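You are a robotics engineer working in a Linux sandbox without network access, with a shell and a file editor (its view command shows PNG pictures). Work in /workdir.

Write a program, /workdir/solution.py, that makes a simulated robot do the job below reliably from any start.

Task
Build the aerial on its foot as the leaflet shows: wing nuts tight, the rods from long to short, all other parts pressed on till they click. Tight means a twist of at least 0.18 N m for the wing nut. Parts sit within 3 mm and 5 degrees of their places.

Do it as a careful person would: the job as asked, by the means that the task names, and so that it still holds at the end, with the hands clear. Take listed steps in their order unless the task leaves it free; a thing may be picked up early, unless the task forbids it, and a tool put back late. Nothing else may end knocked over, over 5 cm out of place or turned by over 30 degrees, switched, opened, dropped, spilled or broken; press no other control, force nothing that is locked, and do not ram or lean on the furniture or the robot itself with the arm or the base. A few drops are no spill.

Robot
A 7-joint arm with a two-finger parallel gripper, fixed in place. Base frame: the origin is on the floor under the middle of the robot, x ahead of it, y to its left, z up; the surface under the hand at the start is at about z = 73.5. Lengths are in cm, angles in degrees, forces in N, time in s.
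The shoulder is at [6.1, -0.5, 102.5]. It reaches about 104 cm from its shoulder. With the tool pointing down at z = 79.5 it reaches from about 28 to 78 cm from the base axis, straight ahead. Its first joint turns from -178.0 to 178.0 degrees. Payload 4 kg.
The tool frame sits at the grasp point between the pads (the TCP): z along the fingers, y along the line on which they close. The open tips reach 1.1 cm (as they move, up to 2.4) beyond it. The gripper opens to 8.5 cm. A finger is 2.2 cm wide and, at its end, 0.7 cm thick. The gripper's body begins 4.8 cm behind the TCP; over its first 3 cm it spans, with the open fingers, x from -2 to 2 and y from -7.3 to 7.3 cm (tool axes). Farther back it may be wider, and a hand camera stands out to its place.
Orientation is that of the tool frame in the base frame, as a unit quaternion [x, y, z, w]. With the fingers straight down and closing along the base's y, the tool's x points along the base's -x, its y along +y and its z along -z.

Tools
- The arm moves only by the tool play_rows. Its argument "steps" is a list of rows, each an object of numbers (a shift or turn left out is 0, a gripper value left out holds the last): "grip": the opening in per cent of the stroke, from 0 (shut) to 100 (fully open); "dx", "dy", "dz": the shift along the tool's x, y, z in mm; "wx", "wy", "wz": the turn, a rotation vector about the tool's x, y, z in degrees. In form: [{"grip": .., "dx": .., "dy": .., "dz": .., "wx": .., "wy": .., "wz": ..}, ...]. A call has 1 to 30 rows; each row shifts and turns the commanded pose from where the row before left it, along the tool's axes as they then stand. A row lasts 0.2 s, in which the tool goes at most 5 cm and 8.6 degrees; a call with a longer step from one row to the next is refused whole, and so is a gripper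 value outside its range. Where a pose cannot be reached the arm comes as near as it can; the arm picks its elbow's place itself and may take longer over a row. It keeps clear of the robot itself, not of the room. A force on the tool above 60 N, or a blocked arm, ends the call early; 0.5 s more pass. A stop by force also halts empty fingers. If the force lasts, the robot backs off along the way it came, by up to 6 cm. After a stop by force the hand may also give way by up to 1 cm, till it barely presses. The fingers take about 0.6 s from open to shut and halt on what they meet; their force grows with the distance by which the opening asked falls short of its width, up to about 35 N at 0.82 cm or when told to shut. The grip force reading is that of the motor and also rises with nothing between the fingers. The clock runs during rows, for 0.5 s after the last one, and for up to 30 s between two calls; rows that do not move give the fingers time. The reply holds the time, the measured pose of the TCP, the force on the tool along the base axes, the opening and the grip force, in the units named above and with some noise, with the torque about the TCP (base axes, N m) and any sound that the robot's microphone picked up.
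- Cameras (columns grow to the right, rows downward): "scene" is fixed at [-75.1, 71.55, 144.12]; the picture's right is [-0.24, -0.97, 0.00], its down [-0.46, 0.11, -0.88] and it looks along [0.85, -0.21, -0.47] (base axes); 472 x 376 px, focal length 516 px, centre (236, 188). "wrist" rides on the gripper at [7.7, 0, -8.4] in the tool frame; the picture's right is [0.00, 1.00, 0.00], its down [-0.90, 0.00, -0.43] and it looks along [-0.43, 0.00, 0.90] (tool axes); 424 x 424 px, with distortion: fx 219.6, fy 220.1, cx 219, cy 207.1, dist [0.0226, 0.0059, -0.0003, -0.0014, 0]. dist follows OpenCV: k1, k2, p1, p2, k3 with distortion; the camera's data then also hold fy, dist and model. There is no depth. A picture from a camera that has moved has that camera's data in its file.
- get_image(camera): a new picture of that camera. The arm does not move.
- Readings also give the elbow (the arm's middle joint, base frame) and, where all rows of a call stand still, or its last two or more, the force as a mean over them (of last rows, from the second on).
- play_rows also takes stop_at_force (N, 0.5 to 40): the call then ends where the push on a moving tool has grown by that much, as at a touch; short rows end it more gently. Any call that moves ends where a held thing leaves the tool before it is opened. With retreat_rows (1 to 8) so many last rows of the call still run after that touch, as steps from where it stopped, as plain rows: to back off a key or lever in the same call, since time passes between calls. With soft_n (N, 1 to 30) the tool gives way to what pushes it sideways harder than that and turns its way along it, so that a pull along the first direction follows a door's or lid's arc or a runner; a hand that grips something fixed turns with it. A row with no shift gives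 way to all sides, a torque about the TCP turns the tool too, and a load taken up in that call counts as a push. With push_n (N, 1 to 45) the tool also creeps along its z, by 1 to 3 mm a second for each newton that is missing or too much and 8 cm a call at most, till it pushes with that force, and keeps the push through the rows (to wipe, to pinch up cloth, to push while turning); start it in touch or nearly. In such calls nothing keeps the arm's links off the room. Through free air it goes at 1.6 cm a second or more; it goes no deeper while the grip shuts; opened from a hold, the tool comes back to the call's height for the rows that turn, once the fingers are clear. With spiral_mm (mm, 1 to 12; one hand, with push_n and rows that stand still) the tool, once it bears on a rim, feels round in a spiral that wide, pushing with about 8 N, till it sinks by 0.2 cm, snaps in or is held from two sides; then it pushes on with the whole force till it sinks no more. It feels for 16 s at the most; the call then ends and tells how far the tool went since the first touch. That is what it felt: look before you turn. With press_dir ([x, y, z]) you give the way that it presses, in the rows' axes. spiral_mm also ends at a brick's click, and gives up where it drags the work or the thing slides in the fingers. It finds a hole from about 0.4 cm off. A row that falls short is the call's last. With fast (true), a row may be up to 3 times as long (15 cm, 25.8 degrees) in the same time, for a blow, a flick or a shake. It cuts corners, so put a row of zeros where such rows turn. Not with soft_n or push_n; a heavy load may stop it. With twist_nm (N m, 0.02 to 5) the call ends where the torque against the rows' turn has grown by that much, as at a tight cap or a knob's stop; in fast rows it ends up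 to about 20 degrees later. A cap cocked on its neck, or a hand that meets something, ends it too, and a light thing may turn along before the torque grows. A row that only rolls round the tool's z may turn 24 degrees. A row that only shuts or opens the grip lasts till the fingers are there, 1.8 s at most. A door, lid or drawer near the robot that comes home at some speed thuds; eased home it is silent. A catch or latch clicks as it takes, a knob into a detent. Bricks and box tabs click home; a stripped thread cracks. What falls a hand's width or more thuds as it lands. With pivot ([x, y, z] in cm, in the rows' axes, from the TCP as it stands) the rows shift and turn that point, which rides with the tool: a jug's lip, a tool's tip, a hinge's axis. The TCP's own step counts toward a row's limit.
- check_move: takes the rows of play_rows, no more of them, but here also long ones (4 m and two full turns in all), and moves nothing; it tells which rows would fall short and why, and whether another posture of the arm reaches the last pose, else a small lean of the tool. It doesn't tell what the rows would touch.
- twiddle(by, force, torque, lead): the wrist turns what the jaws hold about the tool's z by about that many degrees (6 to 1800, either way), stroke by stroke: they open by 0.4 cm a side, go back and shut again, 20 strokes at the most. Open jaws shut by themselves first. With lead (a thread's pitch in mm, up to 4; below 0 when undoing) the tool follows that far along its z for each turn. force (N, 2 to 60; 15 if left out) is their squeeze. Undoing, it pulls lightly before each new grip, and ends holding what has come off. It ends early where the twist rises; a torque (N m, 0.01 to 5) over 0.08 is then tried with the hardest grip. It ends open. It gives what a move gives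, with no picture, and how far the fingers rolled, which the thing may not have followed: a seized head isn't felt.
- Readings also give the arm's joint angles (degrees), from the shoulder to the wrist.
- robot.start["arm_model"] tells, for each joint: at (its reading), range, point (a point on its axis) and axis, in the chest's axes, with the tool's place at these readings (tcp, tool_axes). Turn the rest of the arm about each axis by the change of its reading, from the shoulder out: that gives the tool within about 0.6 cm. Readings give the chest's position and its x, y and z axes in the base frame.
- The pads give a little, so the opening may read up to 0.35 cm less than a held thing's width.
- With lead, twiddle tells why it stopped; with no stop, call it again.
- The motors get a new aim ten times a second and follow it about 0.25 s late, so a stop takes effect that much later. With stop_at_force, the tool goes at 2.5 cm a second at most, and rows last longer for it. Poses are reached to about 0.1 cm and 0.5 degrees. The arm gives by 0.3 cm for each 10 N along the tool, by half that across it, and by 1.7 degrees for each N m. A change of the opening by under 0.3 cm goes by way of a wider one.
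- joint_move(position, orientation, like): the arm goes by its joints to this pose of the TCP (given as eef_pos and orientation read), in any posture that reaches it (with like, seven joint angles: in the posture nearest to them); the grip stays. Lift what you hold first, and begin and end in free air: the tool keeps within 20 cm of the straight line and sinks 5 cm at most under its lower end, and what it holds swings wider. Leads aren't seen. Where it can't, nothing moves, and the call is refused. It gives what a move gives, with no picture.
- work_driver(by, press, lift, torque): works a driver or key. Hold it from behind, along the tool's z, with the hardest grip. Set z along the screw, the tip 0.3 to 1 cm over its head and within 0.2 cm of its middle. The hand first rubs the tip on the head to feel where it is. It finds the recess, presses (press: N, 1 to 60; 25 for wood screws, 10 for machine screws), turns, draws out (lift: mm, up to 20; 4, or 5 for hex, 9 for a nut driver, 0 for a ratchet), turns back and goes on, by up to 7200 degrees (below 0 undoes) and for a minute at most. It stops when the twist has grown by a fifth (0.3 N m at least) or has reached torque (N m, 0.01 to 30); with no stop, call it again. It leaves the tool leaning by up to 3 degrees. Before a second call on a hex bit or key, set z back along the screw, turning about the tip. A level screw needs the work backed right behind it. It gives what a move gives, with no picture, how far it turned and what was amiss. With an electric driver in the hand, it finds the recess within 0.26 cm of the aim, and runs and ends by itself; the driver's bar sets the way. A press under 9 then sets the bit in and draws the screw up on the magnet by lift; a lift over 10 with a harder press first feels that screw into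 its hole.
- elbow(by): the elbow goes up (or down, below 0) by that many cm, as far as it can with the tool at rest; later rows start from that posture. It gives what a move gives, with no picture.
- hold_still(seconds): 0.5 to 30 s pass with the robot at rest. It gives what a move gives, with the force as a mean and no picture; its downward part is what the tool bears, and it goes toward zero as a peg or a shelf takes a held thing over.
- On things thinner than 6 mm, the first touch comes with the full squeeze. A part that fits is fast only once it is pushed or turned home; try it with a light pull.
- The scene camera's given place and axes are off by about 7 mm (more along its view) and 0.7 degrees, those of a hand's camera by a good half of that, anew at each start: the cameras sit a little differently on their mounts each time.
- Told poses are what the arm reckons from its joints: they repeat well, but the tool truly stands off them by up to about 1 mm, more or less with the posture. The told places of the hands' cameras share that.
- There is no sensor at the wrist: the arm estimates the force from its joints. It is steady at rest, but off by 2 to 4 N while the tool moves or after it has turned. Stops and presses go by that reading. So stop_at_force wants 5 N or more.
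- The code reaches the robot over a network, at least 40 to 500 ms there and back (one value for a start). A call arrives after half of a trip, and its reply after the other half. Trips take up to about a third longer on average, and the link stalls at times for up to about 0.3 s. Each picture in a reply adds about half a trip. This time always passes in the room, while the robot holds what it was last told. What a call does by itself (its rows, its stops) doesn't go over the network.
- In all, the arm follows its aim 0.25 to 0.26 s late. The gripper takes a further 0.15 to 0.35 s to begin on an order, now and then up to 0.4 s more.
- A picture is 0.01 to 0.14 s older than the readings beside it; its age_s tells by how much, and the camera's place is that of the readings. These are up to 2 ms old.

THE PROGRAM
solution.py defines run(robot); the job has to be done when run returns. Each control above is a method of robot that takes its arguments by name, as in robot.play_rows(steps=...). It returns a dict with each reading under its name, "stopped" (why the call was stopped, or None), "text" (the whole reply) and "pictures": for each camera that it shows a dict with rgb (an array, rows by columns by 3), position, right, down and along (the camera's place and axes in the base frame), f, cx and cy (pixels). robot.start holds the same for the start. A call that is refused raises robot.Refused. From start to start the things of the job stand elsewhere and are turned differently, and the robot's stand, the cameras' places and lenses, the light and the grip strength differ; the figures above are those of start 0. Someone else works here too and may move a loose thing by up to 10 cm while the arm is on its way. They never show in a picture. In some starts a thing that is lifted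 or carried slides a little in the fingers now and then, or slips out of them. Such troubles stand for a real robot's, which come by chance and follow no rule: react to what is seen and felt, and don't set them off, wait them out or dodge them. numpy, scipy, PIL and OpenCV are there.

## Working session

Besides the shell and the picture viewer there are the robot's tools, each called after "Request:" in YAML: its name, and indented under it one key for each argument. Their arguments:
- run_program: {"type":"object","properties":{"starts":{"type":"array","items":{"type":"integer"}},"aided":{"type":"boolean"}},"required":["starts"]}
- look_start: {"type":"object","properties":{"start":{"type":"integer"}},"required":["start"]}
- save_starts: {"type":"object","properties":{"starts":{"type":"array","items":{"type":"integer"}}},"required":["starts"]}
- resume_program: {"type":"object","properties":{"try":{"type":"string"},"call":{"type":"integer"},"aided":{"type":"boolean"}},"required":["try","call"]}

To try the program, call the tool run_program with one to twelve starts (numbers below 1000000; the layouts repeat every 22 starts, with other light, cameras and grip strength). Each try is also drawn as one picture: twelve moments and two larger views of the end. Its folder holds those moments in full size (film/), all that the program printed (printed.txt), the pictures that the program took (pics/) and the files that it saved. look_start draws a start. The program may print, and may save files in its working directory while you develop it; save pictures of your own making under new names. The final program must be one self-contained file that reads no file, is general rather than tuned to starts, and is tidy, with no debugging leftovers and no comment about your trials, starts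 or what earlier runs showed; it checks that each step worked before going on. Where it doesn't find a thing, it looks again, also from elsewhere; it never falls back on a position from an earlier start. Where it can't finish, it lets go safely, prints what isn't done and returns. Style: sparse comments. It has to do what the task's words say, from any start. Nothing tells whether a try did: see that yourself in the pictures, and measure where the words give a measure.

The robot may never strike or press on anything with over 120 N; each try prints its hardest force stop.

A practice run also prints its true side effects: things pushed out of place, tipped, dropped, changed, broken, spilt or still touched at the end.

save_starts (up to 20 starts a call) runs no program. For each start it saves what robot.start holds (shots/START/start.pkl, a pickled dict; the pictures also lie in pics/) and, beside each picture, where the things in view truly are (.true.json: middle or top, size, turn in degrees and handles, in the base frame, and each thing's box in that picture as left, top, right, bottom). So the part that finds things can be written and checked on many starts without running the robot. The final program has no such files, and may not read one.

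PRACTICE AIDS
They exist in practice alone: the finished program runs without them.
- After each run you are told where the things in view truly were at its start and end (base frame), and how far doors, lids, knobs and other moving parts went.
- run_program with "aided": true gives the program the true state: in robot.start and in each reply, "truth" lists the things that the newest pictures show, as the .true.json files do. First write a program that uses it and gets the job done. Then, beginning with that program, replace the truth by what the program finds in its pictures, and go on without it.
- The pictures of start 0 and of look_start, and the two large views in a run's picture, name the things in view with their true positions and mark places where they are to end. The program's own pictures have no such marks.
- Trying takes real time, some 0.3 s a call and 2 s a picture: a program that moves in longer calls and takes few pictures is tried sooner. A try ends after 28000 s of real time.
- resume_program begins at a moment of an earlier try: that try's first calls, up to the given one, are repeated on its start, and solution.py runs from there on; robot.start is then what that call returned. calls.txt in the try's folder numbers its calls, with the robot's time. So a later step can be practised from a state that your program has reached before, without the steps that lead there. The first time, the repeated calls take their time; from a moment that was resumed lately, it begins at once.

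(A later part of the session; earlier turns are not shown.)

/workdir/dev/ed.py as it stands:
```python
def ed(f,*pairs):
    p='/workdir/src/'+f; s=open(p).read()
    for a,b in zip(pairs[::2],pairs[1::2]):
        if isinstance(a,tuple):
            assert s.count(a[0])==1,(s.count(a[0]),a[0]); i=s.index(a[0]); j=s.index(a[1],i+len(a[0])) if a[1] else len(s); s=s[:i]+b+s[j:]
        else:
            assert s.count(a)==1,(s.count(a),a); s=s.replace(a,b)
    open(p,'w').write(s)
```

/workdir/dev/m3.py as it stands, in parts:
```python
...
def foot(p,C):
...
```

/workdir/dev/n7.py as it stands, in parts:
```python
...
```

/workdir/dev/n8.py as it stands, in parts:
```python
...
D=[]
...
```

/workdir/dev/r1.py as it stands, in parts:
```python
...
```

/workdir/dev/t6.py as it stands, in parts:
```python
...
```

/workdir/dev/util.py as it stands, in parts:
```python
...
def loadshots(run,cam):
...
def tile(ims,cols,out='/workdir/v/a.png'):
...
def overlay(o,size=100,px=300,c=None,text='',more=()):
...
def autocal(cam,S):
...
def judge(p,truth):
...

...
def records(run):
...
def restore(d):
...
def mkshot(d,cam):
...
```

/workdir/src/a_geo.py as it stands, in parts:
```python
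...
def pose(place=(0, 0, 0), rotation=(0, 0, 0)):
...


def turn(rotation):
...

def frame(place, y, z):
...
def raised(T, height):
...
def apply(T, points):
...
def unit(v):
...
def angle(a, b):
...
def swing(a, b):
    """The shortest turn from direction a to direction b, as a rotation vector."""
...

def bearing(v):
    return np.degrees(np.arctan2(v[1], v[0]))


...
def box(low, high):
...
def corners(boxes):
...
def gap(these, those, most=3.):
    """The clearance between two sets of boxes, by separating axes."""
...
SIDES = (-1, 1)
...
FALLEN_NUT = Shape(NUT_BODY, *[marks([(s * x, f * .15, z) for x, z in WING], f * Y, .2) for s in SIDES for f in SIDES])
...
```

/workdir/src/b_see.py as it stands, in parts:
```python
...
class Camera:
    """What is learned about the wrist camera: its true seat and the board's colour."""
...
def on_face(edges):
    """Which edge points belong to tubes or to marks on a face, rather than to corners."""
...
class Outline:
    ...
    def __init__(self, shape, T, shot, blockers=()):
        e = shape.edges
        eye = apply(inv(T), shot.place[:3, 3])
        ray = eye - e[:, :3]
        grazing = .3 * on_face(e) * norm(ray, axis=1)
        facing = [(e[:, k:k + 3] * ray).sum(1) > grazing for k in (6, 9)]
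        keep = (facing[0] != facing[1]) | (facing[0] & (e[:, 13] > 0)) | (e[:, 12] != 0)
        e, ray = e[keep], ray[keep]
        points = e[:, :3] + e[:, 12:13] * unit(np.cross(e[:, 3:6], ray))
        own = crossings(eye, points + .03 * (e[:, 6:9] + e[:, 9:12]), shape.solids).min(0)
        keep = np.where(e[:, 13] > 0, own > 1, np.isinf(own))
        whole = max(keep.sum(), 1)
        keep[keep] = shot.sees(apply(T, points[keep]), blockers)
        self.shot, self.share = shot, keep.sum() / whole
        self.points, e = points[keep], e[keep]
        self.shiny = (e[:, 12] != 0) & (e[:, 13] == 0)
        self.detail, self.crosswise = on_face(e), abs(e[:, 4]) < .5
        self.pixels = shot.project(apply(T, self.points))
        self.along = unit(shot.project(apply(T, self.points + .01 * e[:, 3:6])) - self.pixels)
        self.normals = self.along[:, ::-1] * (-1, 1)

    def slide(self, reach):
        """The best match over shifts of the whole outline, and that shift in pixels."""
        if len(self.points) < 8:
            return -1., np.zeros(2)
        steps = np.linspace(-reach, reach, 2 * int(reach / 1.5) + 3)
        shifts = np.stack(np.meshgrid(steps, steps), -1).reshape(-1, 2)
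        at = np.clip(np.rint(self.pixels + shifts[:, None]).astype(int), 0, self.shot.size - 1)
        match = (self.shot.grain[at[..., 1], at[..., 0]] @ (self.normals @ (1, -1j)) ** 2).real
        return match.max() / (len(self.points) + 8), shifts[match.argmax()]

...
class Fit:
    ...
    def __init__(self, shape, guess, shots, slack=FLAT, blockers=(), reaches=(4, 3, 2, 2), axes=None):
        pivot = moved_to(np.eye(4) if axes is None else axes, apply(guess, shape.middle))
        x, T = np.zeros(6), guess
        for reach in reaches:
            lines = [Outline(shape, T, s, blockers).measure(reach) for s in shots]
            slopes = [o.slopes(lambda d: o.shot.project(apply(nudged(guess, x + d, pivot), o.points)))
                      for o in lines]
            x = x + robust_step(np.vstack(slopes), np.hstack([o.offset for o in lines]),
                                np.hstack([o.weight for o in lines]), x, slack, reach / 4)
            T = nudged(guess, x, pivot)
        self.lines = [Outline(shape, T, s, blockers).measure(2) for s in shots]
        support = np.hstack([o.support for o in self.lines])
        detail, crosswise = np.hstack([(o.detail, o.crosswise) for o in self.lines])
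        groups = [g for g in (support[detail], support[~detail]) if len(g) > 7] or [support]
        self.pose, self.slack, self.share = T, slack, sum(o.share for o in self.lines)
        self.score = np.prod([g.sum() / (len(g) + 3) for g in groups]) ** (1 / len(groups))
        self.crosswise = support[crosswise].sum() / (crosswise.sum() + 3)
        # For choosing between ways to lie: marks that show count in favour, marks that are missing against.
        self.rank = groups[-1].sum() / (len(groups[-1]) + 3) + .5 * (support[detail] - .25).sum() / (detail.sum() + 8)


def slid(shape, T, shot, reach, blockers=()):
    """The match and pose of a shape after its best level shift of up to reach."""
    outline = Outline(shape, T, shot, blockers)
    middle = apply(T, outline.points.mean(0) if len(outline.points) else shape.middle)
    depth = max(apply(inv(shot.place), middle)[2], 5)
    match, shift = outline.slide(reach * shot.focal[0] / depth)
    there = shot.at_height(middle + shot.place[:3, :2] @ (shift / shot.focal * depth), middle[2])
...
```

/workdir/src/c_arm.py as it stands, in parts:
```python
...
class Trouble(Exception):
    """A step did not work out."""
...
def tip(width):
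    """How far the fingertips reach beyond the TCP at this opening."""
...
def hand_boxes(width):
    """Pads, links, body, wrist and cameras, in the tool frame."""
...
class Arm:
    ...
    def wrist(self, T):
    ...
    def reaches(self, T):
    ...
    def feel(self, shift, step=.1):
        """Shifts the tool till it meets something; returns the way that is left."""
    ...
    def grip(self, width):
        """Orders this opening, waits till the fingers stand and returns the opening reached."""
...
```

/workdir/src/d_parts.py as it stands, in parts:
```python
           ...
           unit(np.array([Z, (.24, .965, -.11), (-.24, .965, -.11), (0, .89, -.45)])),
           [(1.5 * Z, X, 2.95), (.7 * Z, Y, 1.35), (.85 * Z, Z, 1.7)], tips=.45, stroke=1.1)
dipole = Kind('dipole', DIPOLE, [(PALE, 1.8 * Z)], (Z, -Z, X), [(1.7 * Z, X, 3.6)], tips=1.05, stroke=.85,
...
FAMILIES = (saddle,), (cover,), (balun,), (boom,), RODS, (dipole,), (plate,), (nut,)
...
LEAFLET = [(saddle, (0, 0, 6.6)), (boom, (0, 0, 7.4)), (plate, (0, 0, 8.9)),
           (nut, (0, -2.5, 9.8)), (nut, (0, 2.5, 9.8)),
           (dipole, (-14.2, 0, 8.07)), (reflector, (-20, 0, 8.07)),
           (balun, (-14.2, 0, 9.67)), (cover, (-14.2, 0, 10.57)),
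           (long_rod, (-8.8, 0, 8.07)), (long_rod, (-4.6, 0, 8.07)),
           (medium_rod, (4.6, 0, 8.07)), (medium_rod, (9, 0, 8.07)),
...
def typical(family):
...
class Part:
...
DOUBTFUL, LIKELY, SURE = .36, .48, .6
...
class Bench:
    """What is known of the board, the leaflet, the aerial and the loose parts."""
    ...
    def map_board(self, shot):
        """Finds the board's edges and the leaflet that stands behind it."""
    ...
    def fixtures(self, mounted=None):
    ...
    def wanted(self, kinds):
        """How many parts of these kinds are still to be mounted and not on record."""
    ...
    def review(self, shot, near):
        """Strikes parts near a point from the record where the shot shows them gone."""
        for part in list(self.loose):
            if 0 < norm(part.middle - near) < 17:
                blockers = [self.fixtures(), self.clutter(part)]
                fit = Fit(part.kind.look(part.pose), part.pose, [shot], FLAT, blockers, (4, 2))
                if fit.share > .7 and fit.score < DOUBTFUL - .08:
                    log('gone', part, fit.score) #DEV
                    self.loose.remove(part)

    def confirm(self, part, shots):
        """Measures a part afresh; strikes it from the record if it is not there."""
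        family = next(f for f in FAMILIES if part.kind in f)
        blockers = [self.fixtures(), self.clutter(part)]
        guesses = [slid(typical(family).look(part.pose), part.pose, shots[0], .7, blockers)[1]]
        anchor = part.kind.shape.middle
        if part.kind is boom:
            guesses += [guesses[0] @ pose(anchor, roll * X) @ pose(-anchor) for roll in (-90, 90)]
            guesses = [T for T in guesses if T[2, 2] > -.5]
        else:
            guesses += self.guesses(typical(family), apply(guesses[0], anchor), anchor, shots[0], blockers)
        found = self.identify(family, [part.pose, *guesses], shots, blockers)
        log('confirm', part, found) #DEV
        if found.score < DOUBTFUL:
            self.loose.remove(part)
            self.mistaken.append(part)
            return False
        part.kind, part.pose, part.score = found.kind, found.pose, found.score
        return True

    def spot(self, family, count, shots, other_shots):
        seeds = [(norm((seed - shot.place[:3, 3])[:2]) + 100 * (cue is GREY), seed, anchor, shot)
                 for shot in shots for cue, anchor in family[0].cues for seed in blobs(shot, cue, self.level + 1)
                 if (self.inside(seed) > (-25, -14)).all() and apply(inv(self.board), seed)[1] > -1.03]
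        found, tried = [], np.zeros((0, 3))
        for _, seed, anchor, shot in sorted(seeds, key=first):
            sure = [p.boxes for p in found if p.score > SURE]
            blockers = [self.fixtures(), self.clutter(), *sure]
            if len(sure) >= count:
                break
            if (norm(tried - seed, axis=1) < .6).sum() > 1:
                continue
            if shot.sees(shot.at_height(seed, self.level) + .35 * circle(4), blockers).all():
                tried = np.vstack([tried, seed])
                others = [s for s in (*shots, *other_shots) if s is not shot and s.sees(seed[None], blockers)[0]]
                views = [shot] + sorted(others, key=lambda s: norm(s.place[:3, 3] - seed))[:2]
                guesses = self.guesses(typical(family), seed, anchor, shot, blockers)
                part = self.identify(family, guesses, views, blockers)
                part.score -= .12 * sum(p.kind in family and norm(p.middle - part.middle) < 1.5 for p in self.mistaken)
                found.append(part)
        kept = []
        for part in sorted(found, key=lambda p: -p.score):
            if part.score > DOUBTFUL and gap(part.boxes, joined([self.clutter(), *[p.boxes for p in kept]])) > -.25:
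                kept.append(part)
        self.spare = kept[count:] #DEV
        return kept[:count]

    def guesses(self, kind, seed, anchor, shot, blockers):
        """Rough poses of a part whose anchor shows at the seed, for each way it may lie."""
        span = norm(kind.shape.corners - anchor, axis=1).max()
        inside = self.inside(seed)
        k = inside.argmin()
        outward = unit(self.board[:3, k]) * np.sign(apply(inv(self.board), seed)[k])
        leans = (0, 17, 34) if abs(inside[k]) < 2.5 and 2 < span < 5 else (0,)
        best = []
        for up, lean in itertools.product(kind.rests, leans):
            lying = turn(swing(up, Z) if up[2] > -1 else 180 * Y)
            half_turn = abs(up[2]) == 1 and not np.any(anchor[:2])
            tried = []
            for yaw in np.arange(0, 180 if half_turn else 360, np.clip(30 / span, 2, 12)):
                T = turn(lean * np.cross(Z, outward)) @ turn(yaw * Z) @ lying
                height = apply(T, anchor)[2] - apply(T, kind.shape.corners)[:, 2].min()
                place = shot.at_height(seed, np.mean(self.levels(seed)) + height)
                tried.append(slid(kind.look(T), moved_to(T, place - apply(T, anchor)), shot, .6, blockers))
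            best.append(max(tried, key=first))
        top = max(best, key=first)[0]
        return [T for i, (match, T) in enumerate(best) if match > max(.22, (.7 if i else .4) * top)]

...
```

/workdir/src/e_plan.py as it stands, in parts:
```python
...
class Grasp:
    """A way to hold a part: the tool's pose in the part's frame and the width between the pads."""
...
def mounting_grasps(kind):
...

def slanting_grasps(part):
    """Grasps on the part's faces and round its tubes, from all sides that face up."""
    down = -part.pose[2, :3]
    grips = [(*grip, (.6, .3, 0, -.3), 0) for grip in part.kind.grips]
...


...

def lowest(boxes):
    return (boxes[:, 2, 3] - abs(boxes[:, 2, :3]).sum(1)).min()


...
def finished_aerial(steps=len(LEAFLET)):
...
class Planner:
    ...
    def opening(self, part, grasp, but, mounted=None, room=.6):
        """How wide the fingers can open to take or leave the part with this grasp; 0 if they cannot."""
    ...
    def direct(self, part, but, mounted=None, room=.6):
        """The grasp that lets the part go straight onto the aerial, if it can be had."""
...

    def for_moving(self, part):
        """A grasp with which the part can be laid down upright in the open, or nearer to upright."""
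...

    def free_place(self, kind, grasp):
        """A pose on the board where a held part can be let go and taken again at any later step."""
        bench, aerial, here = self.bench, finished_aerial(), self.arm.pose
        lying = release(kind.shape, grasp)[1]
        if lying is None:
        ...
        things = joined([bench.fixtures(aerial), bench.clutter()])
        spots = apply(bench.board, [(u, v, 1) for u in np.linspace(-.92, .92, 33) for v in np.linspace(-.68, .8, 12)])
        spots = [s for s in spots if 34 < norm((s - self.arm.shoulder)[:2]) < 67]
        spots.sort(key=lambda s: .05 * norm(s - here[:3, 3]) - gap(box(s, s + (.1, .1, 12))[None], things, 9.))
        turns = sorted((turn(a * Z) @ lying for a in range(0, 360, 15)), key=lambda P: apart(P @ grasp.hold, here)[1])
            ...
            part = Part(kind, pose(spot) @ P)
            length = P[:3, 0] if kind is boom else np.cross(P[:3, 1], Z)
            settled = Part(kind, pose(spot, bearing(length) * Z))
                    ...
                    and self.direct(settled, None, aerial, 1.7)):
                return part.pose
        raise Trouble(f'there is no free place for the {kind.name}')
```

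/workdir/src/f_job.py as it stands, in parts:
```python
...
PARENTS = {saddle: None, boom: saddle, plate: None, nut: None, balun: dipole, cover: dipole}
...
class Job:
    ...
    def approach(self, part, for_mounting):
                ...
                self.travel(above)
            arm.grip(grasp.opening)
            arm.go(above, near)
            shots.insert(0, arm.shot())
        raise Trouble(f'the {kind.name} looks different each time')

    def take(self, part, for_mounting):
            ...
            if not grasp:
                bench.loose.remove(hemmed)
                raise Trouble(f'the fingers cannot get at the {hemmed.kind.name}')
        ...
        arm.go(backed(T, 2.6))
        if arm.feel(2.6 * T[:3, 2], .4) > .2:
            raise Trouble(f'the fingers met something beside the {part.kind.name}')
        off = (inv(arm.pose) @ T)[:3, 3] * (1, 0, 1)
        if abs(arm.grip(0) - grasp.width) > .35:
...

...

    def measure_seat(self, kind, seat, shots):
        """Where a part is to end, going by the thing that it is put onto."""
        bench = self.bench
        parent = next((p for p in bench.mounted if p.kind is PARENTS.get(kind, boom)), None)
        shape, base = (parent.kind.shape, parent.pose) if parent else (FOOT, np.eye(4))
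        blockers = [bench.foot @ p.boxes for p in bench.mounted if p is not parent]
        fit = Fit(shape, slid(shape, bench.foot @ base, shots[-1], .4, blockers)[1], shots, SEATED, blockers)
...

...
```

```bash
cd /workdir && cat > /tmp/e.py <<'EOF'
exec(open('/workdir/dev/ed.py').read())
ed('d_parts.py',"tips=.45, stroke=1.1)","tips=.45, stroke=1.1, fallen=FALLEN_NUT)")
EOF
python3 /tmp/e.py; python3 dev/t6.py 014_start2 014_start3 014_start11 014_start13 | sed 's/sadd.*dipo/../' & python3 dev/n7.py | head -8; wait; python3 dev/n8.py
```

```text
014_start2 16.0s 14 .. 0.71, wing 0.80, wing 0.76 
    BAD (shor 0.44), clam 0.62 t81/0, (wing 0.48), (wing 0.41), (wing 0.40) t96/0, (wing 0.39) t96/0, (wing 0.38) t117/0
014_start3 34.4s 14 .. 0.74, clam 0.79, wing 0.77, wing 0.57 
    BAD long 0.46 t173/0, (wing 0.40) t96/0, (wing 0.38) t117/0, (wing 0.38) t96/0, (wing 0.38) t96/0, (wing 0.37) t117/0, (wing 0.37) t96/0, (wing 0.37) t96/0, (wing 0.37) t117/0
014_start11 9.4s 15 .. 0.74, clam 0.74, wing 0.66, wing 0.65 
    BAD 
014_start13 18.8s 15 .. 0.74, clam 0.75, wing 0.73, wing 0.57 
    BAD (clam 0.54) t81/0, (wing 0.43) t96/0, (wing 0.37) t96/0
022_start5
 #56v 1s  0.53 t117 e0.07,-0.02,-0.03 y1 T96> #57v 4s  0.50 t96 e0.07,0.01,0.10 y2 T96> #58v 1s  #61v 3s  0.50 t96 e0.09,0.01,0.10 y1 T96> #63 4s  0.49 t96 e-37.80,53.94,-11.10 y74> #66 3s  0.48 t125 e-11.44,-1.80,-0.68 y34 T96> #67v 2s  0.44 t96 e-0.39,0.57,0.10 y10 T96> #68v 3s  0.50 t96 e0.07,0.03,0.10 y-0 T96> #69v 1s  0.52 t96 e0.06,0.01,0.10 y-0 T96> #70 2s  0.45 t96 e35.14,-4.38,-11.10 y25> #73v 2s  0.54 t96 e0.07,-0.03,0.10 y2 T96> #74 2s  0.45 t96 e35.56,-3.52,-11.10 y-25> #75v 2s  0.54 t96 e0.08,-0.04,0.10 y2 T96>
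022_start2
 #46 4s  0.51 t124 e-21.46,-7.22,-15.50 y-58 T1>  0.41 t96 e-9.09,-23.14,0.07 y21 T96> #47 2s  0.39 t117 e-9.73,-19.79,-12.86 y67 T1> #48v 4s  0.48 t96 e-0.07,0.09,0.07 y-4 T96> #49v 3s  0.45 t96 e-0.07,0.12,0.07 y-2 T96> #50v 5s  0.52 t96 e-0.10,0.02,0.07 y-0 T96> #51v 5s  0.56 t96 e-0.08,0.01,0.07 y1 T96> #52 4s  0.45 t96 e-31.87,2.70,-10.03 y45> #53 5s  0.37 t117 e-36.35,6.59,-11.26 y-56> #54v 7s  0.54 t96 e-0.07,-0.03,0.07 y3 T96> #55 5s  0.37 t117 e51.89,-39.39,-11.26 y43> #56 4s  0.37 t96 e2.35,-32.12,-11.13 y47> #57v 1s  0.63 t96 e-0.05,-0.04,0.07 y-0 T96> #58v 5s  0.60 t96 e-0.06,-0.04,0.07 y1 T96> #59v 1s  0.57 t96 e-0.05,-0.08,0.07 y-2 T96>
024_start6
 #18v 1s  0.49 t96 e0.04,0.07,0.10 y0 T96>  0.38 t96 e-11.86,1.47,-1.00 y-17 T96> #19v 2s  0.52 t96 e0.03,0.06,0.10 y0 T96> #20v 1s  0.48 t96 e0.08,0.03,0.10 y2 T96> #21v 1s  0.54 t96 e0.12,0.04,0.10 y0 T96> #22v 3s  0.57 t96 e0.11,0.05,0.10 y0 T96> #23v 3s  0.54 t96 e0.13,0.03,0.11 y-0 T96>
024_start9
 #17v 0s  0.62 t117 e0.00,0.01,-0.03 y0 T118> #18v 0s  0.67 t117 e0.04,-0.05,-0.03 y0 T118> #19v 1s  0.57 t117 e0.03,-0.00,-0.02 y1 T118> #20v 2s  0.44 t117 e-0.06,-0.04,-0.02 y1 T118> #21v 3s  #22v 0s  #32v 1s  0.52 t96 e0.04,-0.11,0.10 y-1 T96> #33v 1s  0.71 t96 e0.05,-0.07,0.10 y-0 T96>
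25 64
```

View /workdir/v/a.png

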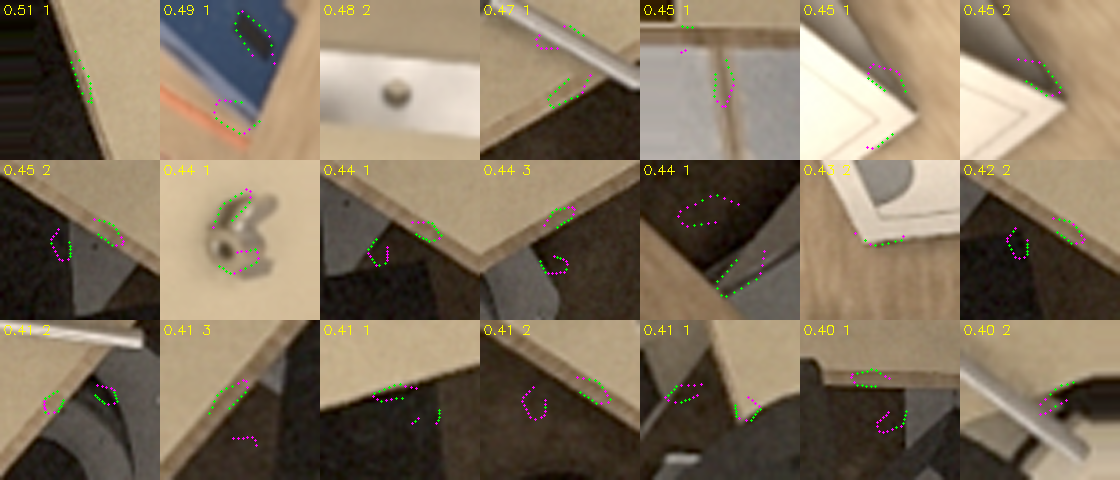

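```bash
cd /workdir && cat > /tmp/e.py <<'EOF'
exec(open('/workdir/dev/ed.py').read())
ed('b_see.py',
('        support = np.hstack([o.support','\n\n\ndef slid'),'''        self.pose, self.slack, self.share = T, slack, sum(o.share for o in self.lines)
        support = np.hstack([o.support for o in self.lines])
        detail, crosswise, *sides = np.hstack([(o.detail, o.crosswise, *(o.points > 0).T[:2]) for o in self.lines])

        def clarity(*groups):
            groups = [g for g in groups if g.sum() > 7] or [support >= 0]
            return [support[g].sum() / (g.sum() + 3) for g in groups]

        both = clarity(detail, ~detail)
        self.score, self.crosswise = np.prod(both) ** (1 / len(both)), clarity(crosswise)[0]
        self.weakest = min(clarity(crosswise, ~crosswise, *sides, *np.invert(sides)))
        # For choosing between ways to lie: marks that show count in favour, missing ones against.
        self.rank = both[-1] + .5 * (support[detail] - .25).sum() / (detail.sum() + 8)''')
EOF
python3 /tmp/e.py; cat > dev/w1.py <<'EOF'
exec(open('/workdir/dev/util.py').read())
import collections
G=collections.defaultdict(list)
if sys.argv[1]=='a':
 for run in '014_start2 014_start3 014_start11 014_start13'.split():
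    cam=Camera(); S=loadshots(run,cam); b=Bench(); b.foot=autocal(cam,S); b.map_board(S[0])
    truth=[t for s in S for t in s.truth]
    for fam in FAMILIES:
        P=b.spot(fam,b.wanted(fam),S[1:],()); b.loose+=P
        for p in P+b.spare: G[typical(fam).name,judge(p,truth)[0]<.9].append('%.0f/%.0f'%(100*p.score,100*p.fit.weakest))
else:
 for run,ns in [('022_start5',range(56,76)),('022_start2',range(44,60)),('024_start6',[18,19,21,22]),('024_start9',[17,18,19,21,22,32,33])]:
    R=records(run); S=[]
    for n in ns:
        cam,b=restore(R[n]); s=mkshot(R[n],cam); b.loose=[p for p in b.loose if p.kind is not nut or run[:3]=='022']; b.leaflet=b.leaflet[:1]; b.carried=[]
        for p in b.spot((nut,),4,[s],S[-7:]): G['nut',min([norm(apply(p.pose,.9*Z)-t['centre']) for t in s.truth if t['name']=='wing nut']+[9])<.8].append('%.0f/%.0f'%(100*p.score,100*p.fit.weakest))
        S.append(s)
for k,v in G.items(): print(*k,*v)
EOF
python3 dev/w1.py a > /tmp/a.txt & python3 dev/w1.py b; wait; cat /tmp/a.txt
```

```text
nut True 53/43 50/48 50/51 44/30 50/44 52/50 54/54 54/52 48/36 45/44 52/54 56/48 54/55 63/55 60/52 57/49 49/47 52/50 54/54 57/57 62/56 67/65 57/57 45/49 52/41 71/65
nut False 37/33 49/41 36/48 48/55 40/22 45/43 39/28 45/48 51/64 41/33 39/25 39/28 39/33 45/47 40/32 40/30 43/44 47/27 44/37 40/32 40/27 38/29 45/35 44/42 42/30 41/27 37/31 44/25 41/34 41/22 37/33 37/28 37/34 37/19 41/38 38/29 38/28 38/32
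saddle True 86/82 82/66 82/64 75/71
cover True 78/70 85/78 84/77 80/76
balun True 85/80 85/80 66/72 82/81
boom True 91/90 87/84 85/82 77/76
rod True 71/59 71/58 71/49 70/60 69/61 69/46 69/52 70/55 69/59 67/41 63/44 56/39 54/41 71/58 70/48 68/51 66/45 65/53 63/41 62/45 71/55 68/38 63/45 58/39 57/47 56/38 53/21
rod False 44/29 46/30
dipole True 71/67 74/68 74/71 74/64
clamp plate False 62/55 54/43
wing nut True 80/72 76/70 77/72 57/53 66/58 65/60 73/64 57/53
wing nut False 48/37 41/36 40/27 39/28 38/26 40/29 38/28 38/25 38/25 37/42 37/22 37/26 37/27 43/60 37/21
clamp plate True 79/76 74/69 75/65
```

```bash
cd /workdir && cat > /tmp/t.py <<'EOF'
exec(open('/workdir/dev/util.py').read())
ims=[]
for run in '014_start2 014_start13'.split():
    cam=Camera(); S=loadshots(run,cam); b=Bench(); b.foot=autocal(cam,S); b.map_board(S[0])
    for fam in FAMILIES[:-1]:
        P=b.spot(fam,b.wanted(fam),S[1:],()); b.loose+=P
    for p in P+b.spare:
        if p.pose[2,2]<.7: ims+=[overlay(o,100,300) for o in p.fit.lines]
tile(ims,3)
EOF
python3 /tmp/t.py
```

```text
(no output)
```

View /workdir/v/a.png

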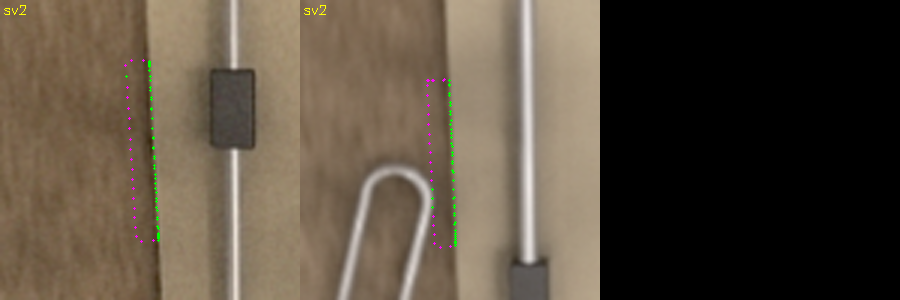

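```bash
cd /workdir && cat > /tmp/e.py <<'EOF'
exec(open('/workdir/dev/ed.py').read())
ed('b_see.py',
('        detail, crosswise, *sides','        # For choosing'),'''        detail, crosswise = np.hstack([(o.detail, o.crosswise) for o in self.lines])
        groups = [g for g in (support[detail], support[~detail]) if len(g) > 7] or [support]
        *both, self.crosswise = [g.sum() / (len(g) + 3) for g in (*groups, support[crosswise])]
        self.score = np.prod(both) ** (1 / len(both))
''',
('        grazing = .3','        e, ray = e[keep]'),'''        end_on, *facing = [(e[:, k:k + 3] * unit(ray)).sum(1) for k in (3, 6, 9)]
        inner = (e[:, 13] > 0) & (np.minimum(*facing) > np.where(on_face(e), .3, .12))
        keep = ((facing[0] * facing[1] < 0) | inner | (e[:, 12] != 0)) & (abs(end_on) < .97)
''')
ed('d_parts.py',
'''                part.score -= .12 * sum(p.kind in family and norm(p.middle - part.middle) < 1.5 for p in self.mistaken)
''','''                errors = sum(p.kind in family and norm(p.middle - part.middle) < 1.5 for p in self.mistaken)
                part.score = DOUBTFUL + (part.score - DOUBTFUL) * .4 ** errors
''',
'''            self.loose.remove(part)
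            self.mistaken.append(part)
''','''            self.doubt(part)
''',
'    def confirm(','''    def doubt(self, part):
        self.loose.remove(part)
        self.mistaken.append(part)

    def confirm(''',
"apply(inv(self.board), seed)[1] > -1.03","apply(inv(self.board), seed)[1] > -.99")
ed('e_plan.py',
('def slanting_grasps','def lowest'),'''def leanings(axis, down):
    """Directions for the fingers, square to a closing axis, each with its slant."""
    straight = unit(down - axis * (axis @ down))
    ways = [apply(turn(pitch * axis), straight) for pitch in range(-60, 61, 10)]
    return [(z, angle(z, down)) for z in ways if z @ down > .45]


def slanting_grasps(part):
    """Grasps on the part's faces and round its tubes, from all sides that face up."""
    grips = [(*grip, (.6, .3, 0, -.3), 0) for grip in part.kind.grips]
    grips += [(np.array(middle), apply(turn(a * Y), X), width, (.6, .4, .22), abs(middle[1]) / 3)
              for middle, width in part.kind.tubes for a in range(0, 180, 9)]
    for middle, axis, width, depths, cost in grips:
        for (z, slant), depth, s in itertools.product(leanings(axis, -part.pose[2, :3]), depths, SIDES):
            hold = frame(middle + (depth - tip(width)) * z, s * axis, z)
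            yield Grasp(hold, width, cost + slant / 25 + 3 * (.7 - depth))


def corner_grasps(part):
    """Grasps for flat things, by the pads' lowest corners just above the ground."""
    up = part.pose[2, :3]
    for middle, axis, width in part.kind.grips:
        corner = middle + ((part.kind.shape.corners @ up).min() + .13 - middle @ up) * up
        level = unit(axis - up * (axis @ up))
        for (z, slant), s in itertools.product(leanings(level, -up), SIDES):
            if slant > 15 and angle(axis, level) < 16:
                hold = frame(corner + 1.1 * unit(up - z * (z @ up)) - tip(width) * z, s * level, z)
                yield Grasp(hold, width, 3.2 + slant / 25)


def release(kind, grasp):
    """The best way to let go of a part held so: its cost and the part's pose over level ground."""
    hand, back, options = corners(grasp.hold @ grasp.hand(.8)), -grasp.hold[:3, 2], []
    middle, rim = kind.shape.middle, kind.shape.middle - kind.shape.corners
    for up, slant in itertools.product(kind.ups[kind.ups @ back > -.1], (0, 13, 25)):
        top, beyond = (apply(turn(unit(np.cross(up, back)) * a), up) for a in (slant, slant + 12))
        height = max(*rim @ top, ((middle - hand) @ top).max() + .13)
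        fall, falls_right = height - max(rim @ up), not slant or max(rim @ beyond) > max(rim @ top)
        if fall < 1 and height < 2.8 and falls_right:
            cost = angle(up, Z) / 10 + slant / 8 + 2 * fall
            options.append((cost, raised(upended(top), height - middle @ top)))
    return min(options, key=first, default=(np.inf, None))


''',
('    def for_moving','    def free_place'),'''    def for_moving(self, part, tilt=180):
        """A grasp with which the part can be laid down in the open, as upright as may be and within this tilt."""
        kind, ground, options = part.kind, self.bench.ground(), []
        for grasp in itertools.chain(mounting_grasps(kind), slanting_grasps(part), corner_grasps(part)):
            T = part.pose @ grasp.hold
            if T[2, 2] < -.4 and self.arm.reaches(T) and lowest(T @ grasp.hand(.8)) > lowest(ground[:1]):
                cost, lying = release(kind, grasp)
                if lying is not None and angle(lying[2, :3], Z) <= tilt:
                    options.append((cost + grasp.cost - .3 * T[:3, 0] @ unit(self.arm.wrist(T)), grasp))
        for _, grasp in sorted(options, key=first):
            if gap(grasp.hold @ hand_boxes(grasp.width + .8), kind.shape.solids, .3) > .1:
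                grasp.opening = self.opening(part, grasp, part)
                if grasp.opening:
                    return grasp
        return None

    def handy(self, part, aerial):
        """Whether a part let go in this pose can be mounted from there, or else be turned further up."""
        tilt, place = angle(part.pose[2, :3], Z), part.pose[:3, 3] * (1, 1, 0) + self.bench.level * Z
        if tilt > 45:
            return self.for_moving(part, tilt - 45)
        length = part.pose[:3, 0] if part.kind is boom else np.cross(part.pose[:3, 1], Z)
        return self.direct(Part(part.kind, pose(place, bearing(length) * Z)), None, aerial, 1.7)

''',
"release(kind.shape, grasp)[1]","release(kind, grasp)[1]",
"np.linspace(-.68, .8, 12)","np.linspace(-.55, .8, 11)",
".05 * norm(s - here[:3, 3]) - gap(box(s, s + (.1, .1, 12))[None], things, 9.)",".08 * norm(s - here[:3, 3]) - gap(box(s, s + (.1, .1, 12))[None], things, 8.)",
("            length = P[:3, 0] if kind","                return part.pose\n"),'''            if gap(part.boxes, things) > 2.5 and self.opening(part, grasp, None) and self.handy(part, aerial):
''')
ed('a_geo.py','def bearing(','''def upended(up):
    """A turn that makes this direction point up."""
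    return turn(swing(up, Z) if up[2] > -1 else 180 * Y)


def bearing(''')
ed('d_parts.py',"            lying = turn(swing(up, Z) if up[2] > -1 else 180 * Y)\n","","@ turn(yaw * Z) @ lying","@ turn(yaw * Z) @ upended(up)")
ed('f_job.py',
"                bench.loose.remove(hemmed)","                bench.doubt(hemmed)",
"""        if arm.feel(2.6 * T[:3, 2], .4) > .2:
""","""        if arm.feel(2.6 * T[:3, 2], .4) > .2:
            bench.doubt(part)
""",
"""            arm.grip(grasp.opening)
            raise Trouble(f'the fingers missed""","""            arm.grip(grasp.opening)
            bench.doubt(part)
            raise Trouble(f'the fingers missed""",
('    def measure_seat','        shape, base = '),'''    def measure_seat(self, kind, seat, shots):
        """Where a part is to end, going by the thing that it is put onto, or the cover over that."""
        bench = self.bench
        marks = [p for p in bench.mounted if p.kind is PARENTS.get(kind, boom) or p.kind is kind is cover]
        parent = marks[-1] if marks else None
''')
EOF
python3 /tmp/e.py; python3 dev/t6.py 014_start2 014_start3 014_start11 014_start13 > /tmp/a.txt &  python3 dev/r1.py 021_start3 021_start13 022_start4 022_start7; wait; cat /tmp/a.txt dev/p1.py
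```

```text
021_start3 2 0.4s 
021_start13 26 0.3s  #91 l->l e0.43 t174/179 v1; #92 l->l e0.46 t174/179 v2; #94 l->l e0.21 t90/90 v1; #95 l->l e0.20 t90/90 v2; #119 s->s e0.21 t0/0 v1; #123 s->s e0.20 t0/0 v2;
022_start4 24 0.3s 
022_start7 24 0.3s  #124 l->l e0.21 t13/14 v1; #125 l->l e0.20 t13/13 v2;
014_start2 10.6s 15 sadd 0.87, cove 0.78, balu 0.87, boom 0.91, shor 0.71, medi 0.71, medi 0.70, long 0.70, refl 0.69, long 0.69, shor 0.69, dipo 0.71, clam 0.84, wing 0.80, wing 0.76 
    BAD (shor 0.44), (clam 0.49) t90/0, (clam 0.47) t90/0, (wing 0.40) t96/0, (wing 0.39) t117/0
014_start3 25.5s 15 sadd 0.83, cove 0.86, balu 0.85, boom 0.87, shor 0.70, medi 0.69, shor 0.67, refl 0.65 t5/0, medi 0.57, long 0.54, long 0.49, dipo 0.74, clam 0.79, wing 0.77, wing 0.57 
    BAD (wing 0.38) t117/0, (wing 0.38) t117/0, (wing 0.37) t96/0, (wing 0.37) t117/0
014_start11 8.1s 15 sadd 0.82, cove 0.86, balu 0.65, boom 0.84, medi 0.70, shor 0.70, long 0.67, refl 0.66, shor 0.63, medi 0.62, long 0.61, dipo 0.77, clam 0.69, wing 0.81, wing 0.61 
    BAD (refl 0.37) t90/0
014_start13 15.2s 15 sadd 0.76, cove 0.81, balu 0.82, boom 0.80, medi 0.71, shor 0.69, refl 0.63, medi 0.60, long 0.60, shor 0.58, long 0.52 t0/174, dipo 0.75, clam 0.76, wing 0.73, wing 0.57 
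    BAD (clam 0.49) t83/0
exec(open('/workdir/dev/util.py').read())
import json
INV={v:KINDS[k] for k,v in NM.items()}
for i in map(int,sys.argv[1:]):
    T=[]
    for c in('scene','wrist'):
        for x in json.load(open(f'/workdir/shots/{i}/pics/000_{c}.true.json'))['things']:
            if not any(x['centre']==y['centre'] for y in T): T.append(x)
    b=Bench(); b.foot=tpose(T[0]); b.board=b.foot@box((-43,-22.5,-1.1),(43,15.5,0)); b.leaflet=[[b.foot@pose(19*Y,-28*X)@box((-22,0,-1),(22,15,30))]]
    for t in T[1:]:
        if t['name'] in INV:
            P=tpose(t); k=INV[t['name']]
            if t['tilt']>60: P=P@turn(round(t['tilt']/90)*90*Y); P=raised(P,t['foot_top_z'][0]-lowest(P@k.shape.solids))
            elif t['tilt']>5: continue
            b.loose.append(Part(k,P))
    arm=Arm(FakeRobot); pl=Planner(arm,b); out=[]; t0=time.time()
    def goto(T,load):
        try:
            r=pl.route(T,load)
            if len(r)>1: out.append('detour%d'%len(r))
        except Trouble: out.append('NOWAY'); return
        arm.reading=dict(arm.reading,**{'eef_pos':T[:3,3],'orientation':Rotation.from_matrix(T[:3,:3]).as_quat(),'joint angles':r[-1][1],'width':3.})
    def fetch(p,g):
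        T=p.pose@g.hold; load=joined([g.hand(0),inv(T)@p.boxes]); goto(pl.lookout(T),g.hand(0)); goto(pl.above(T,load),g.hand(0)); b.loose.remove(p); return load
    def move(p):
        t=time.time(); g=pl.for_moving(p)
        if not g: out.append('NOGRASP '+p.kind.name); b.loose.remove(p); return
        load=fetch(p,g); P=pl.free_place(p.kind,g); goto(pl.above(P@g.hold,load),load)
        out.append('%s w%.1f s%.0f>%.0f t%.0f (%.0f,%.0f) %.1fs'%(p.kind.name[:4],g.width,angle((p.pose@g.hold)[:3,2],-Z),angle((P@g.hold)[:3,2],-Z),angle(P[:3,2],Z),*(inv(b.foot)@P)[:2,3],time.time()-t))
        P=P@turn(swing(np.round(P[2,:3]),P[2,:3])); b.loose.append(Part(p.kind,raised(P,b.level-lowest(P@p.kind.shape.solids))))
    kinds=[k for k,_ in LEAFLET]
    for kind,place in LEAFLET:
        if kind is boom:
            for p in list(b.loose):
                A=finished_aerial(kinds.index(p.kind)+kinds.count(p.kind)-1)
                if gap(raised(p.boxes,7),b.aerial(A),10.)<9 and p.kind is not boom and not pl.direct(p,p,A,1.2): move(p)
            out.append('|')
        for _ in range(4):
            c=[p for p in b.loose if p.kind is kind]
            if not c: break
            p=min(c,key=lambda p:norm(p.middle-arm.shoulder)); g=pl.direct(p,p)
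            if g:
                load=fetch(p,g); S=max([pose(place,y*Z) for y in {boom:(0,),nut:(90,270)}.get(kind,(0,180))],key=lambda S:(S@g.hold)[:3,0]@(-1,1,0))
                goto(pl.above(b.foot@S@g.hold,load),load); break
            move(p)
        b.mounted.append(Part(kind,pose(place)))
    print(i,'%.0fs'%(time.time()-t0),'; '.join(out))
```

```bash
cd /workdir && cat > dev/p2.py <<'EOF'
exec(open('/workdir/dev/util.py').read())
R=records('022_start4'); rng=np.random.default_rng(int(sys.argv[1])); kinds=[k for k,_ in LEAFLET]
for kind in (saddle,plate,nut,dipole,balun,cover,short_rod):
  for up in kind.rests:
    out=[]; t0=time.time()
    for trial in range(4):
        cam,b=restore(R[20]); b.loose=[]; b.carried=[]; b.mounted=finished_aerial(kinds.index(kind)); arm=Arm(FakeRobot); pl=Planner(arm,b)
        while True:
            c=(rng.uniform(-20,20),rng.uniform(-4,4),0) if sys.argv[2]=='u' else (rng.uniform(-40,40),rng.uniform(-18,14),0)
            P=b.foot@pose(c,rng.uniform(0,360)*Z)@upended(up); P=raised(P,b.level-lowest(P@kind.shape.solids)); p=Part(kind,P)
            if gap(p.boxes,b.fixtures())>.1: break
        s=''
        for _ in range(4):
            b.loose=[p]
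            if pl.direct(p,p): s+='ok'; break
            g=pl.for_moving(p)
            if not g: s+='NOGRASP(%.0f,%.0f)'%c[:2]; break
            b.loose=[]
            try: P=pl.free_place(kind,g)
            except Trouble: s+='NOPLACE'; break
            s+='w%.1f %.0f>%.0f t%.0f,'%(g.width,angle((p.pose@g.hold)[:3,2],-Z),angle((P@g.hold)[:3,2],-Z),angle(P[:3,2],Z))
            P=P@turn(swing(max(kind.ups,key=P[2,:3].dot),P[2,:3])); p=Part(kind,raised(P,b.level-lowest(P@kind.shape.solids)))
        out.append(s)
    print(kind.name[:5],up.round(1),'%.0fs'%(time.time()-t0),' | '.join(out),flush=True)
EOF
timeout 500 python3 dev/p2.py 1 u > /tmp/a.txt & timeout 500 python3 dev/p2.py 1 f; wait; echo; cat /tmp/a.txt
```

```text
saddl [0. 0. 1.] 0s ok | ok | ok | ok
saddl [ 0.   0.2 -1. ] 3s w7.0 15>80 t90,w7.0 20>70 t0,ok | w7.0 23>70 t90,w7.0 20>70 t0,ok | w7.0 15>80 t90,w7.0 20>70 t0,ok | w7.0 23>70 t90,w7.0 20>70 t0,ok
saddl [1. 0. 0.] 1s w7.0 20>20 t90,w7.0 20>70 t0,ok | w7.0 20>70 t0,ok | w7.0 20>70 t0,ok | w7.0 20>70 t0,ok
clamp [0. 0. 1.] 0s ok | ok | ok | ok
clamp [1. 0. 0.] 2s w7.0 0>65 t25,ok | w7.0 20>70 t0,ok | w0.9 20>20 t90,w7.0 20>70 t0,ok | w7.0 20>70 t0,ok
wing  [0. 0. 1.] 1s w3.0 10>10 t0,ok | w1.4 10>10 t0,ok | ok | ok
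wing  [ 0.2  1.  -0.1] 3s w3.0 50>46 t0,ok | w1.7 21>21 t96,w3.0 50>46 t0,ok | w1.7 12>12 t96,w3.0 17>74 t13,ok | w3.0 50>46 t0,ok
wing  [-0.2  1.  -0.1] 3s w1.7 21>21 t96,w3.0 17>74 t13,ok | w1.7 6>6 t96,w3.0 50>46 t0,ok | w3.0 17>73 t13,ok | w3.0 17>73 t13,ok
wing  [ 0.   0.9 -0.5] 3s NOGRASP(18,3) | w3.0 10>17 t96,w3.0 17>74 t13,ok | NOGRASP(-13,-1) | w3.0 10>33 t96,w3.0 50>46 t0,ok
dipol [0. 0. 1.] 0s ok | ok | ok | ok
dipol [-0. -0. -1.] 19s NOGRASP(-15,-8) | w0.6 27>63 t90,w0.6 18>59 t13,ok | NOGRASP(21,1) | NOGRASP(15,-2)
dipol [1. 0. 0.] 10s w0.6 36>54 t0,ok | NOGRASP(22,-1) | w0.6 36>54 t0,ok | w0.6 18>59 t13,ok
balun [0. 0. 1.] 1s w1.9 10>10 t0,ok | ok | ok | NOGRASP(-15,-5)
balun [1. 0. 0.] 2s w2.0 10>10 t90,w2.9 20>70 t0,ok | NOGRASP(-11,3) | NOGRASP(-9,-2) | w2.9 20>45 t25,ok
balun [0. 1. 0.] 1s w1.9 20>70 t0,ok | w1.9 10>67 t13,ok | w1.9 20>70 t0,ok | w1.9 10>67 t13,ok
balun [-0. -0. -1.] 7s NOGRASP(-11,6) | w1.9 20>70 t90,w1.9 0>77 t13,ok | w2.9 10>67 t103,w2.9 10>67 t13,ok | w2.9 30>47 t103,w2.9 10>67 t13,ok
cover [0. 0. 1.] 1s NOGRASP(-17,7) | ok | w3.6 20>20 t0,ok | ok
cover [1. 0. 0.] 1s w4.6 20>70 t0,ok | w4.6 20>70 t0,ok | w4.6 20>70 t0,ok | w4.6 20>70 t0,ok
cover [0. 1. 0.] 1s NOGRASP(36,7) | w3.6 20>70 t0,ok | w3.6 20>70 t0,ok | w3.6 20>70 t0,ok
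cover [-0. -0. -1.] 3s w4.6 10>80 t90,w4.6 0>65 t25,ok | NOGRASP(12,1) | w3.6 10>80 t90,w3.6 0>65 t25,ok | w4.6 40>50 t90,w4.6 0>65 t25,ok
short [0. 0. 1.] 1s ok | ok | w1.8 20>20 t0,ok | ok
short [1. 0. 0.] 10s w0.7 18>59 t13,ok | w0.7 18>59 t13,ok | w0.7 18>59 t13,ok | NOGRASP(11,2)
short [-0. -0. -1.] 36s w0.7 9>56 t115,w0.7 18>59 t13,ok | NOGRASP(14,4) | w0.7 9>56 t115,w0.7 18>59 t13,ok | NOGRASP(12,12)

saddl [0. 0. 1.] 0s ok | ok | ok | ok
saddl [ 0.   0.2 -1. ] 3s w7.0 23>70 t90,w7.0 20>70 t0,ok | w7.0 15>80 t90,w7.0 20>70 t0,ok | w7.0 23>70 t90,w7.0 20>70 t0,ok | w7.0 23>70 t90,w7.0 20>70 t0,ok
saddl [1. 0. 0.] 1s w7.0 20>70 t0,ok | w7.0 20>70 t0,ok | w7.0 20>70 t0,ok | w7.0 20>70 t0,ok
clamp [0. 0. 1.] 1s NOGRASP(14,3) | w7.0 50>50 t0,ok | NOGRASP(-11,1) | w2.2 30>30 t0,ok
clamp [1. 0. 0.] 1s NOGRASP(16,-1) | NOGRASP(-19,1) | NOGRASP(13,3) | NOGRASP(-10,2)
wing  [0. 0. 1.] 2s w1.4 30>30 t0,ok | w1.4 40>40 t0,ok | w3.0 40>40 t0,ok | NOGRASP(-16,1)
wing  [ 0.2  1.  -0.1] 3s NOGRASP(9,1) | NOGRASP(15,1) | w1.7 21>10 t96,w3.0 17>74 t13,ok | w1.7 31>31 t96,w3.0 17>74 t13,ok
wing  [-0.2  1.  -0.1] 3s NOGRASP(8,-3) | w1.7 50>50 t96,w3.0 17>74 t13,ok | NOGRASP(-7,-1) | NOGRASP(19,2)
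wing  [ 0.   0.9 -0.5] 1s NOGRASP(10,1) | NOGRASP(11,0) | NOGRASP(19,-1) | NOGRASP(14,-3)
dipol [0. 0. 1.] 14s NOGRASP(14,-1) | w0.6 9>9 t0,ok | w0.6 36>36 t0,ok | NOGRASP(-15,-2)
dipol [-0. -0. -1.] 19s NOGRASP(14,2) | NOGRASP(-17,4) | NOGRASP(11,0) | w0.6 27>63 t90,w0.6 36>54 t0,ok
dipol [1. 0. 0.] 11s NOGRASP(-14,0) | w0.6 36>54 t0,ok | w0.6 10>65 t25,ok | NOGRASP(14,4)
balun [0. 0. 1.] 2s NOGRASP(-15,-1) | NOGRASP(-8,-3) | NOGRASP(-11,-1) | w1.9 30>30 t0,ok
balun [1. 0. 0.] 3s w2.0 30>30 t90,w2.9 10>67 t13,ok | NOGRASP(19,2) | NOGRASP(-15,-1) | w2.0 50>40 t90,w1.9 0>77 t13,ok
balun [0. 1. 0.] 2s NOGRASP(17,1) | NOGRASP(-15,-0) | NOGRASP(12,2) | NOGRASP(-19,-3)
balun [-0. -0. -1.] 3s w2.9 40>50 t90,w2.9 0>77 t13,ok | NOGRASP(-9,0) | w2.9 40>50 t90,w2.9 0>77 t13,ok | NOGRASP(-18,-1)
cover [0. 0. 1.] 2s NOGRASP(18,1) | NOGRASP(-17,-4) | NOGRASP(-14,4) | NOGRASP(-18,-3)
cover [1. 0. 0.] 1s NOGRASP(-9,1) | NOGRASP(-9,-2) | w4.6 40>40 t90,w4.6 0>65 t25,ok | NOGRASP(13,-3)
cover [0. 1. 0.] 1s NOGRASP(-12,-2) | NOGRASP(-11,2) | NOGRASP(17,0) | NOGRASP(-13,-0)
cover [-0. -0. -1.] 2s w4.6 30>60 t90,w4.6 20>45 t25,ok | NOGRASP(13,3) | NOGRASP(-14,-0) | NOGRASP(-12,-1)
short [0. 0. 1.] 14s NOGRASP(18,2) | NOGRASP(-12,-0) | w0.7 27>27 t0,ok | NOGRASP(13,-0)
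short [1. 0. 0.] 14s NOGRASP(-9,4) | NOGRASP(-11,-1) | NOGRASP(-13,1) | NOGRASP(-16,-2)
short [-0. -0. -1.] 12s NOGRASP(9,3) | NOGRASP(8,-2) | NOGRASP(-10,-1) | NOGRASP(-14,-2)
```

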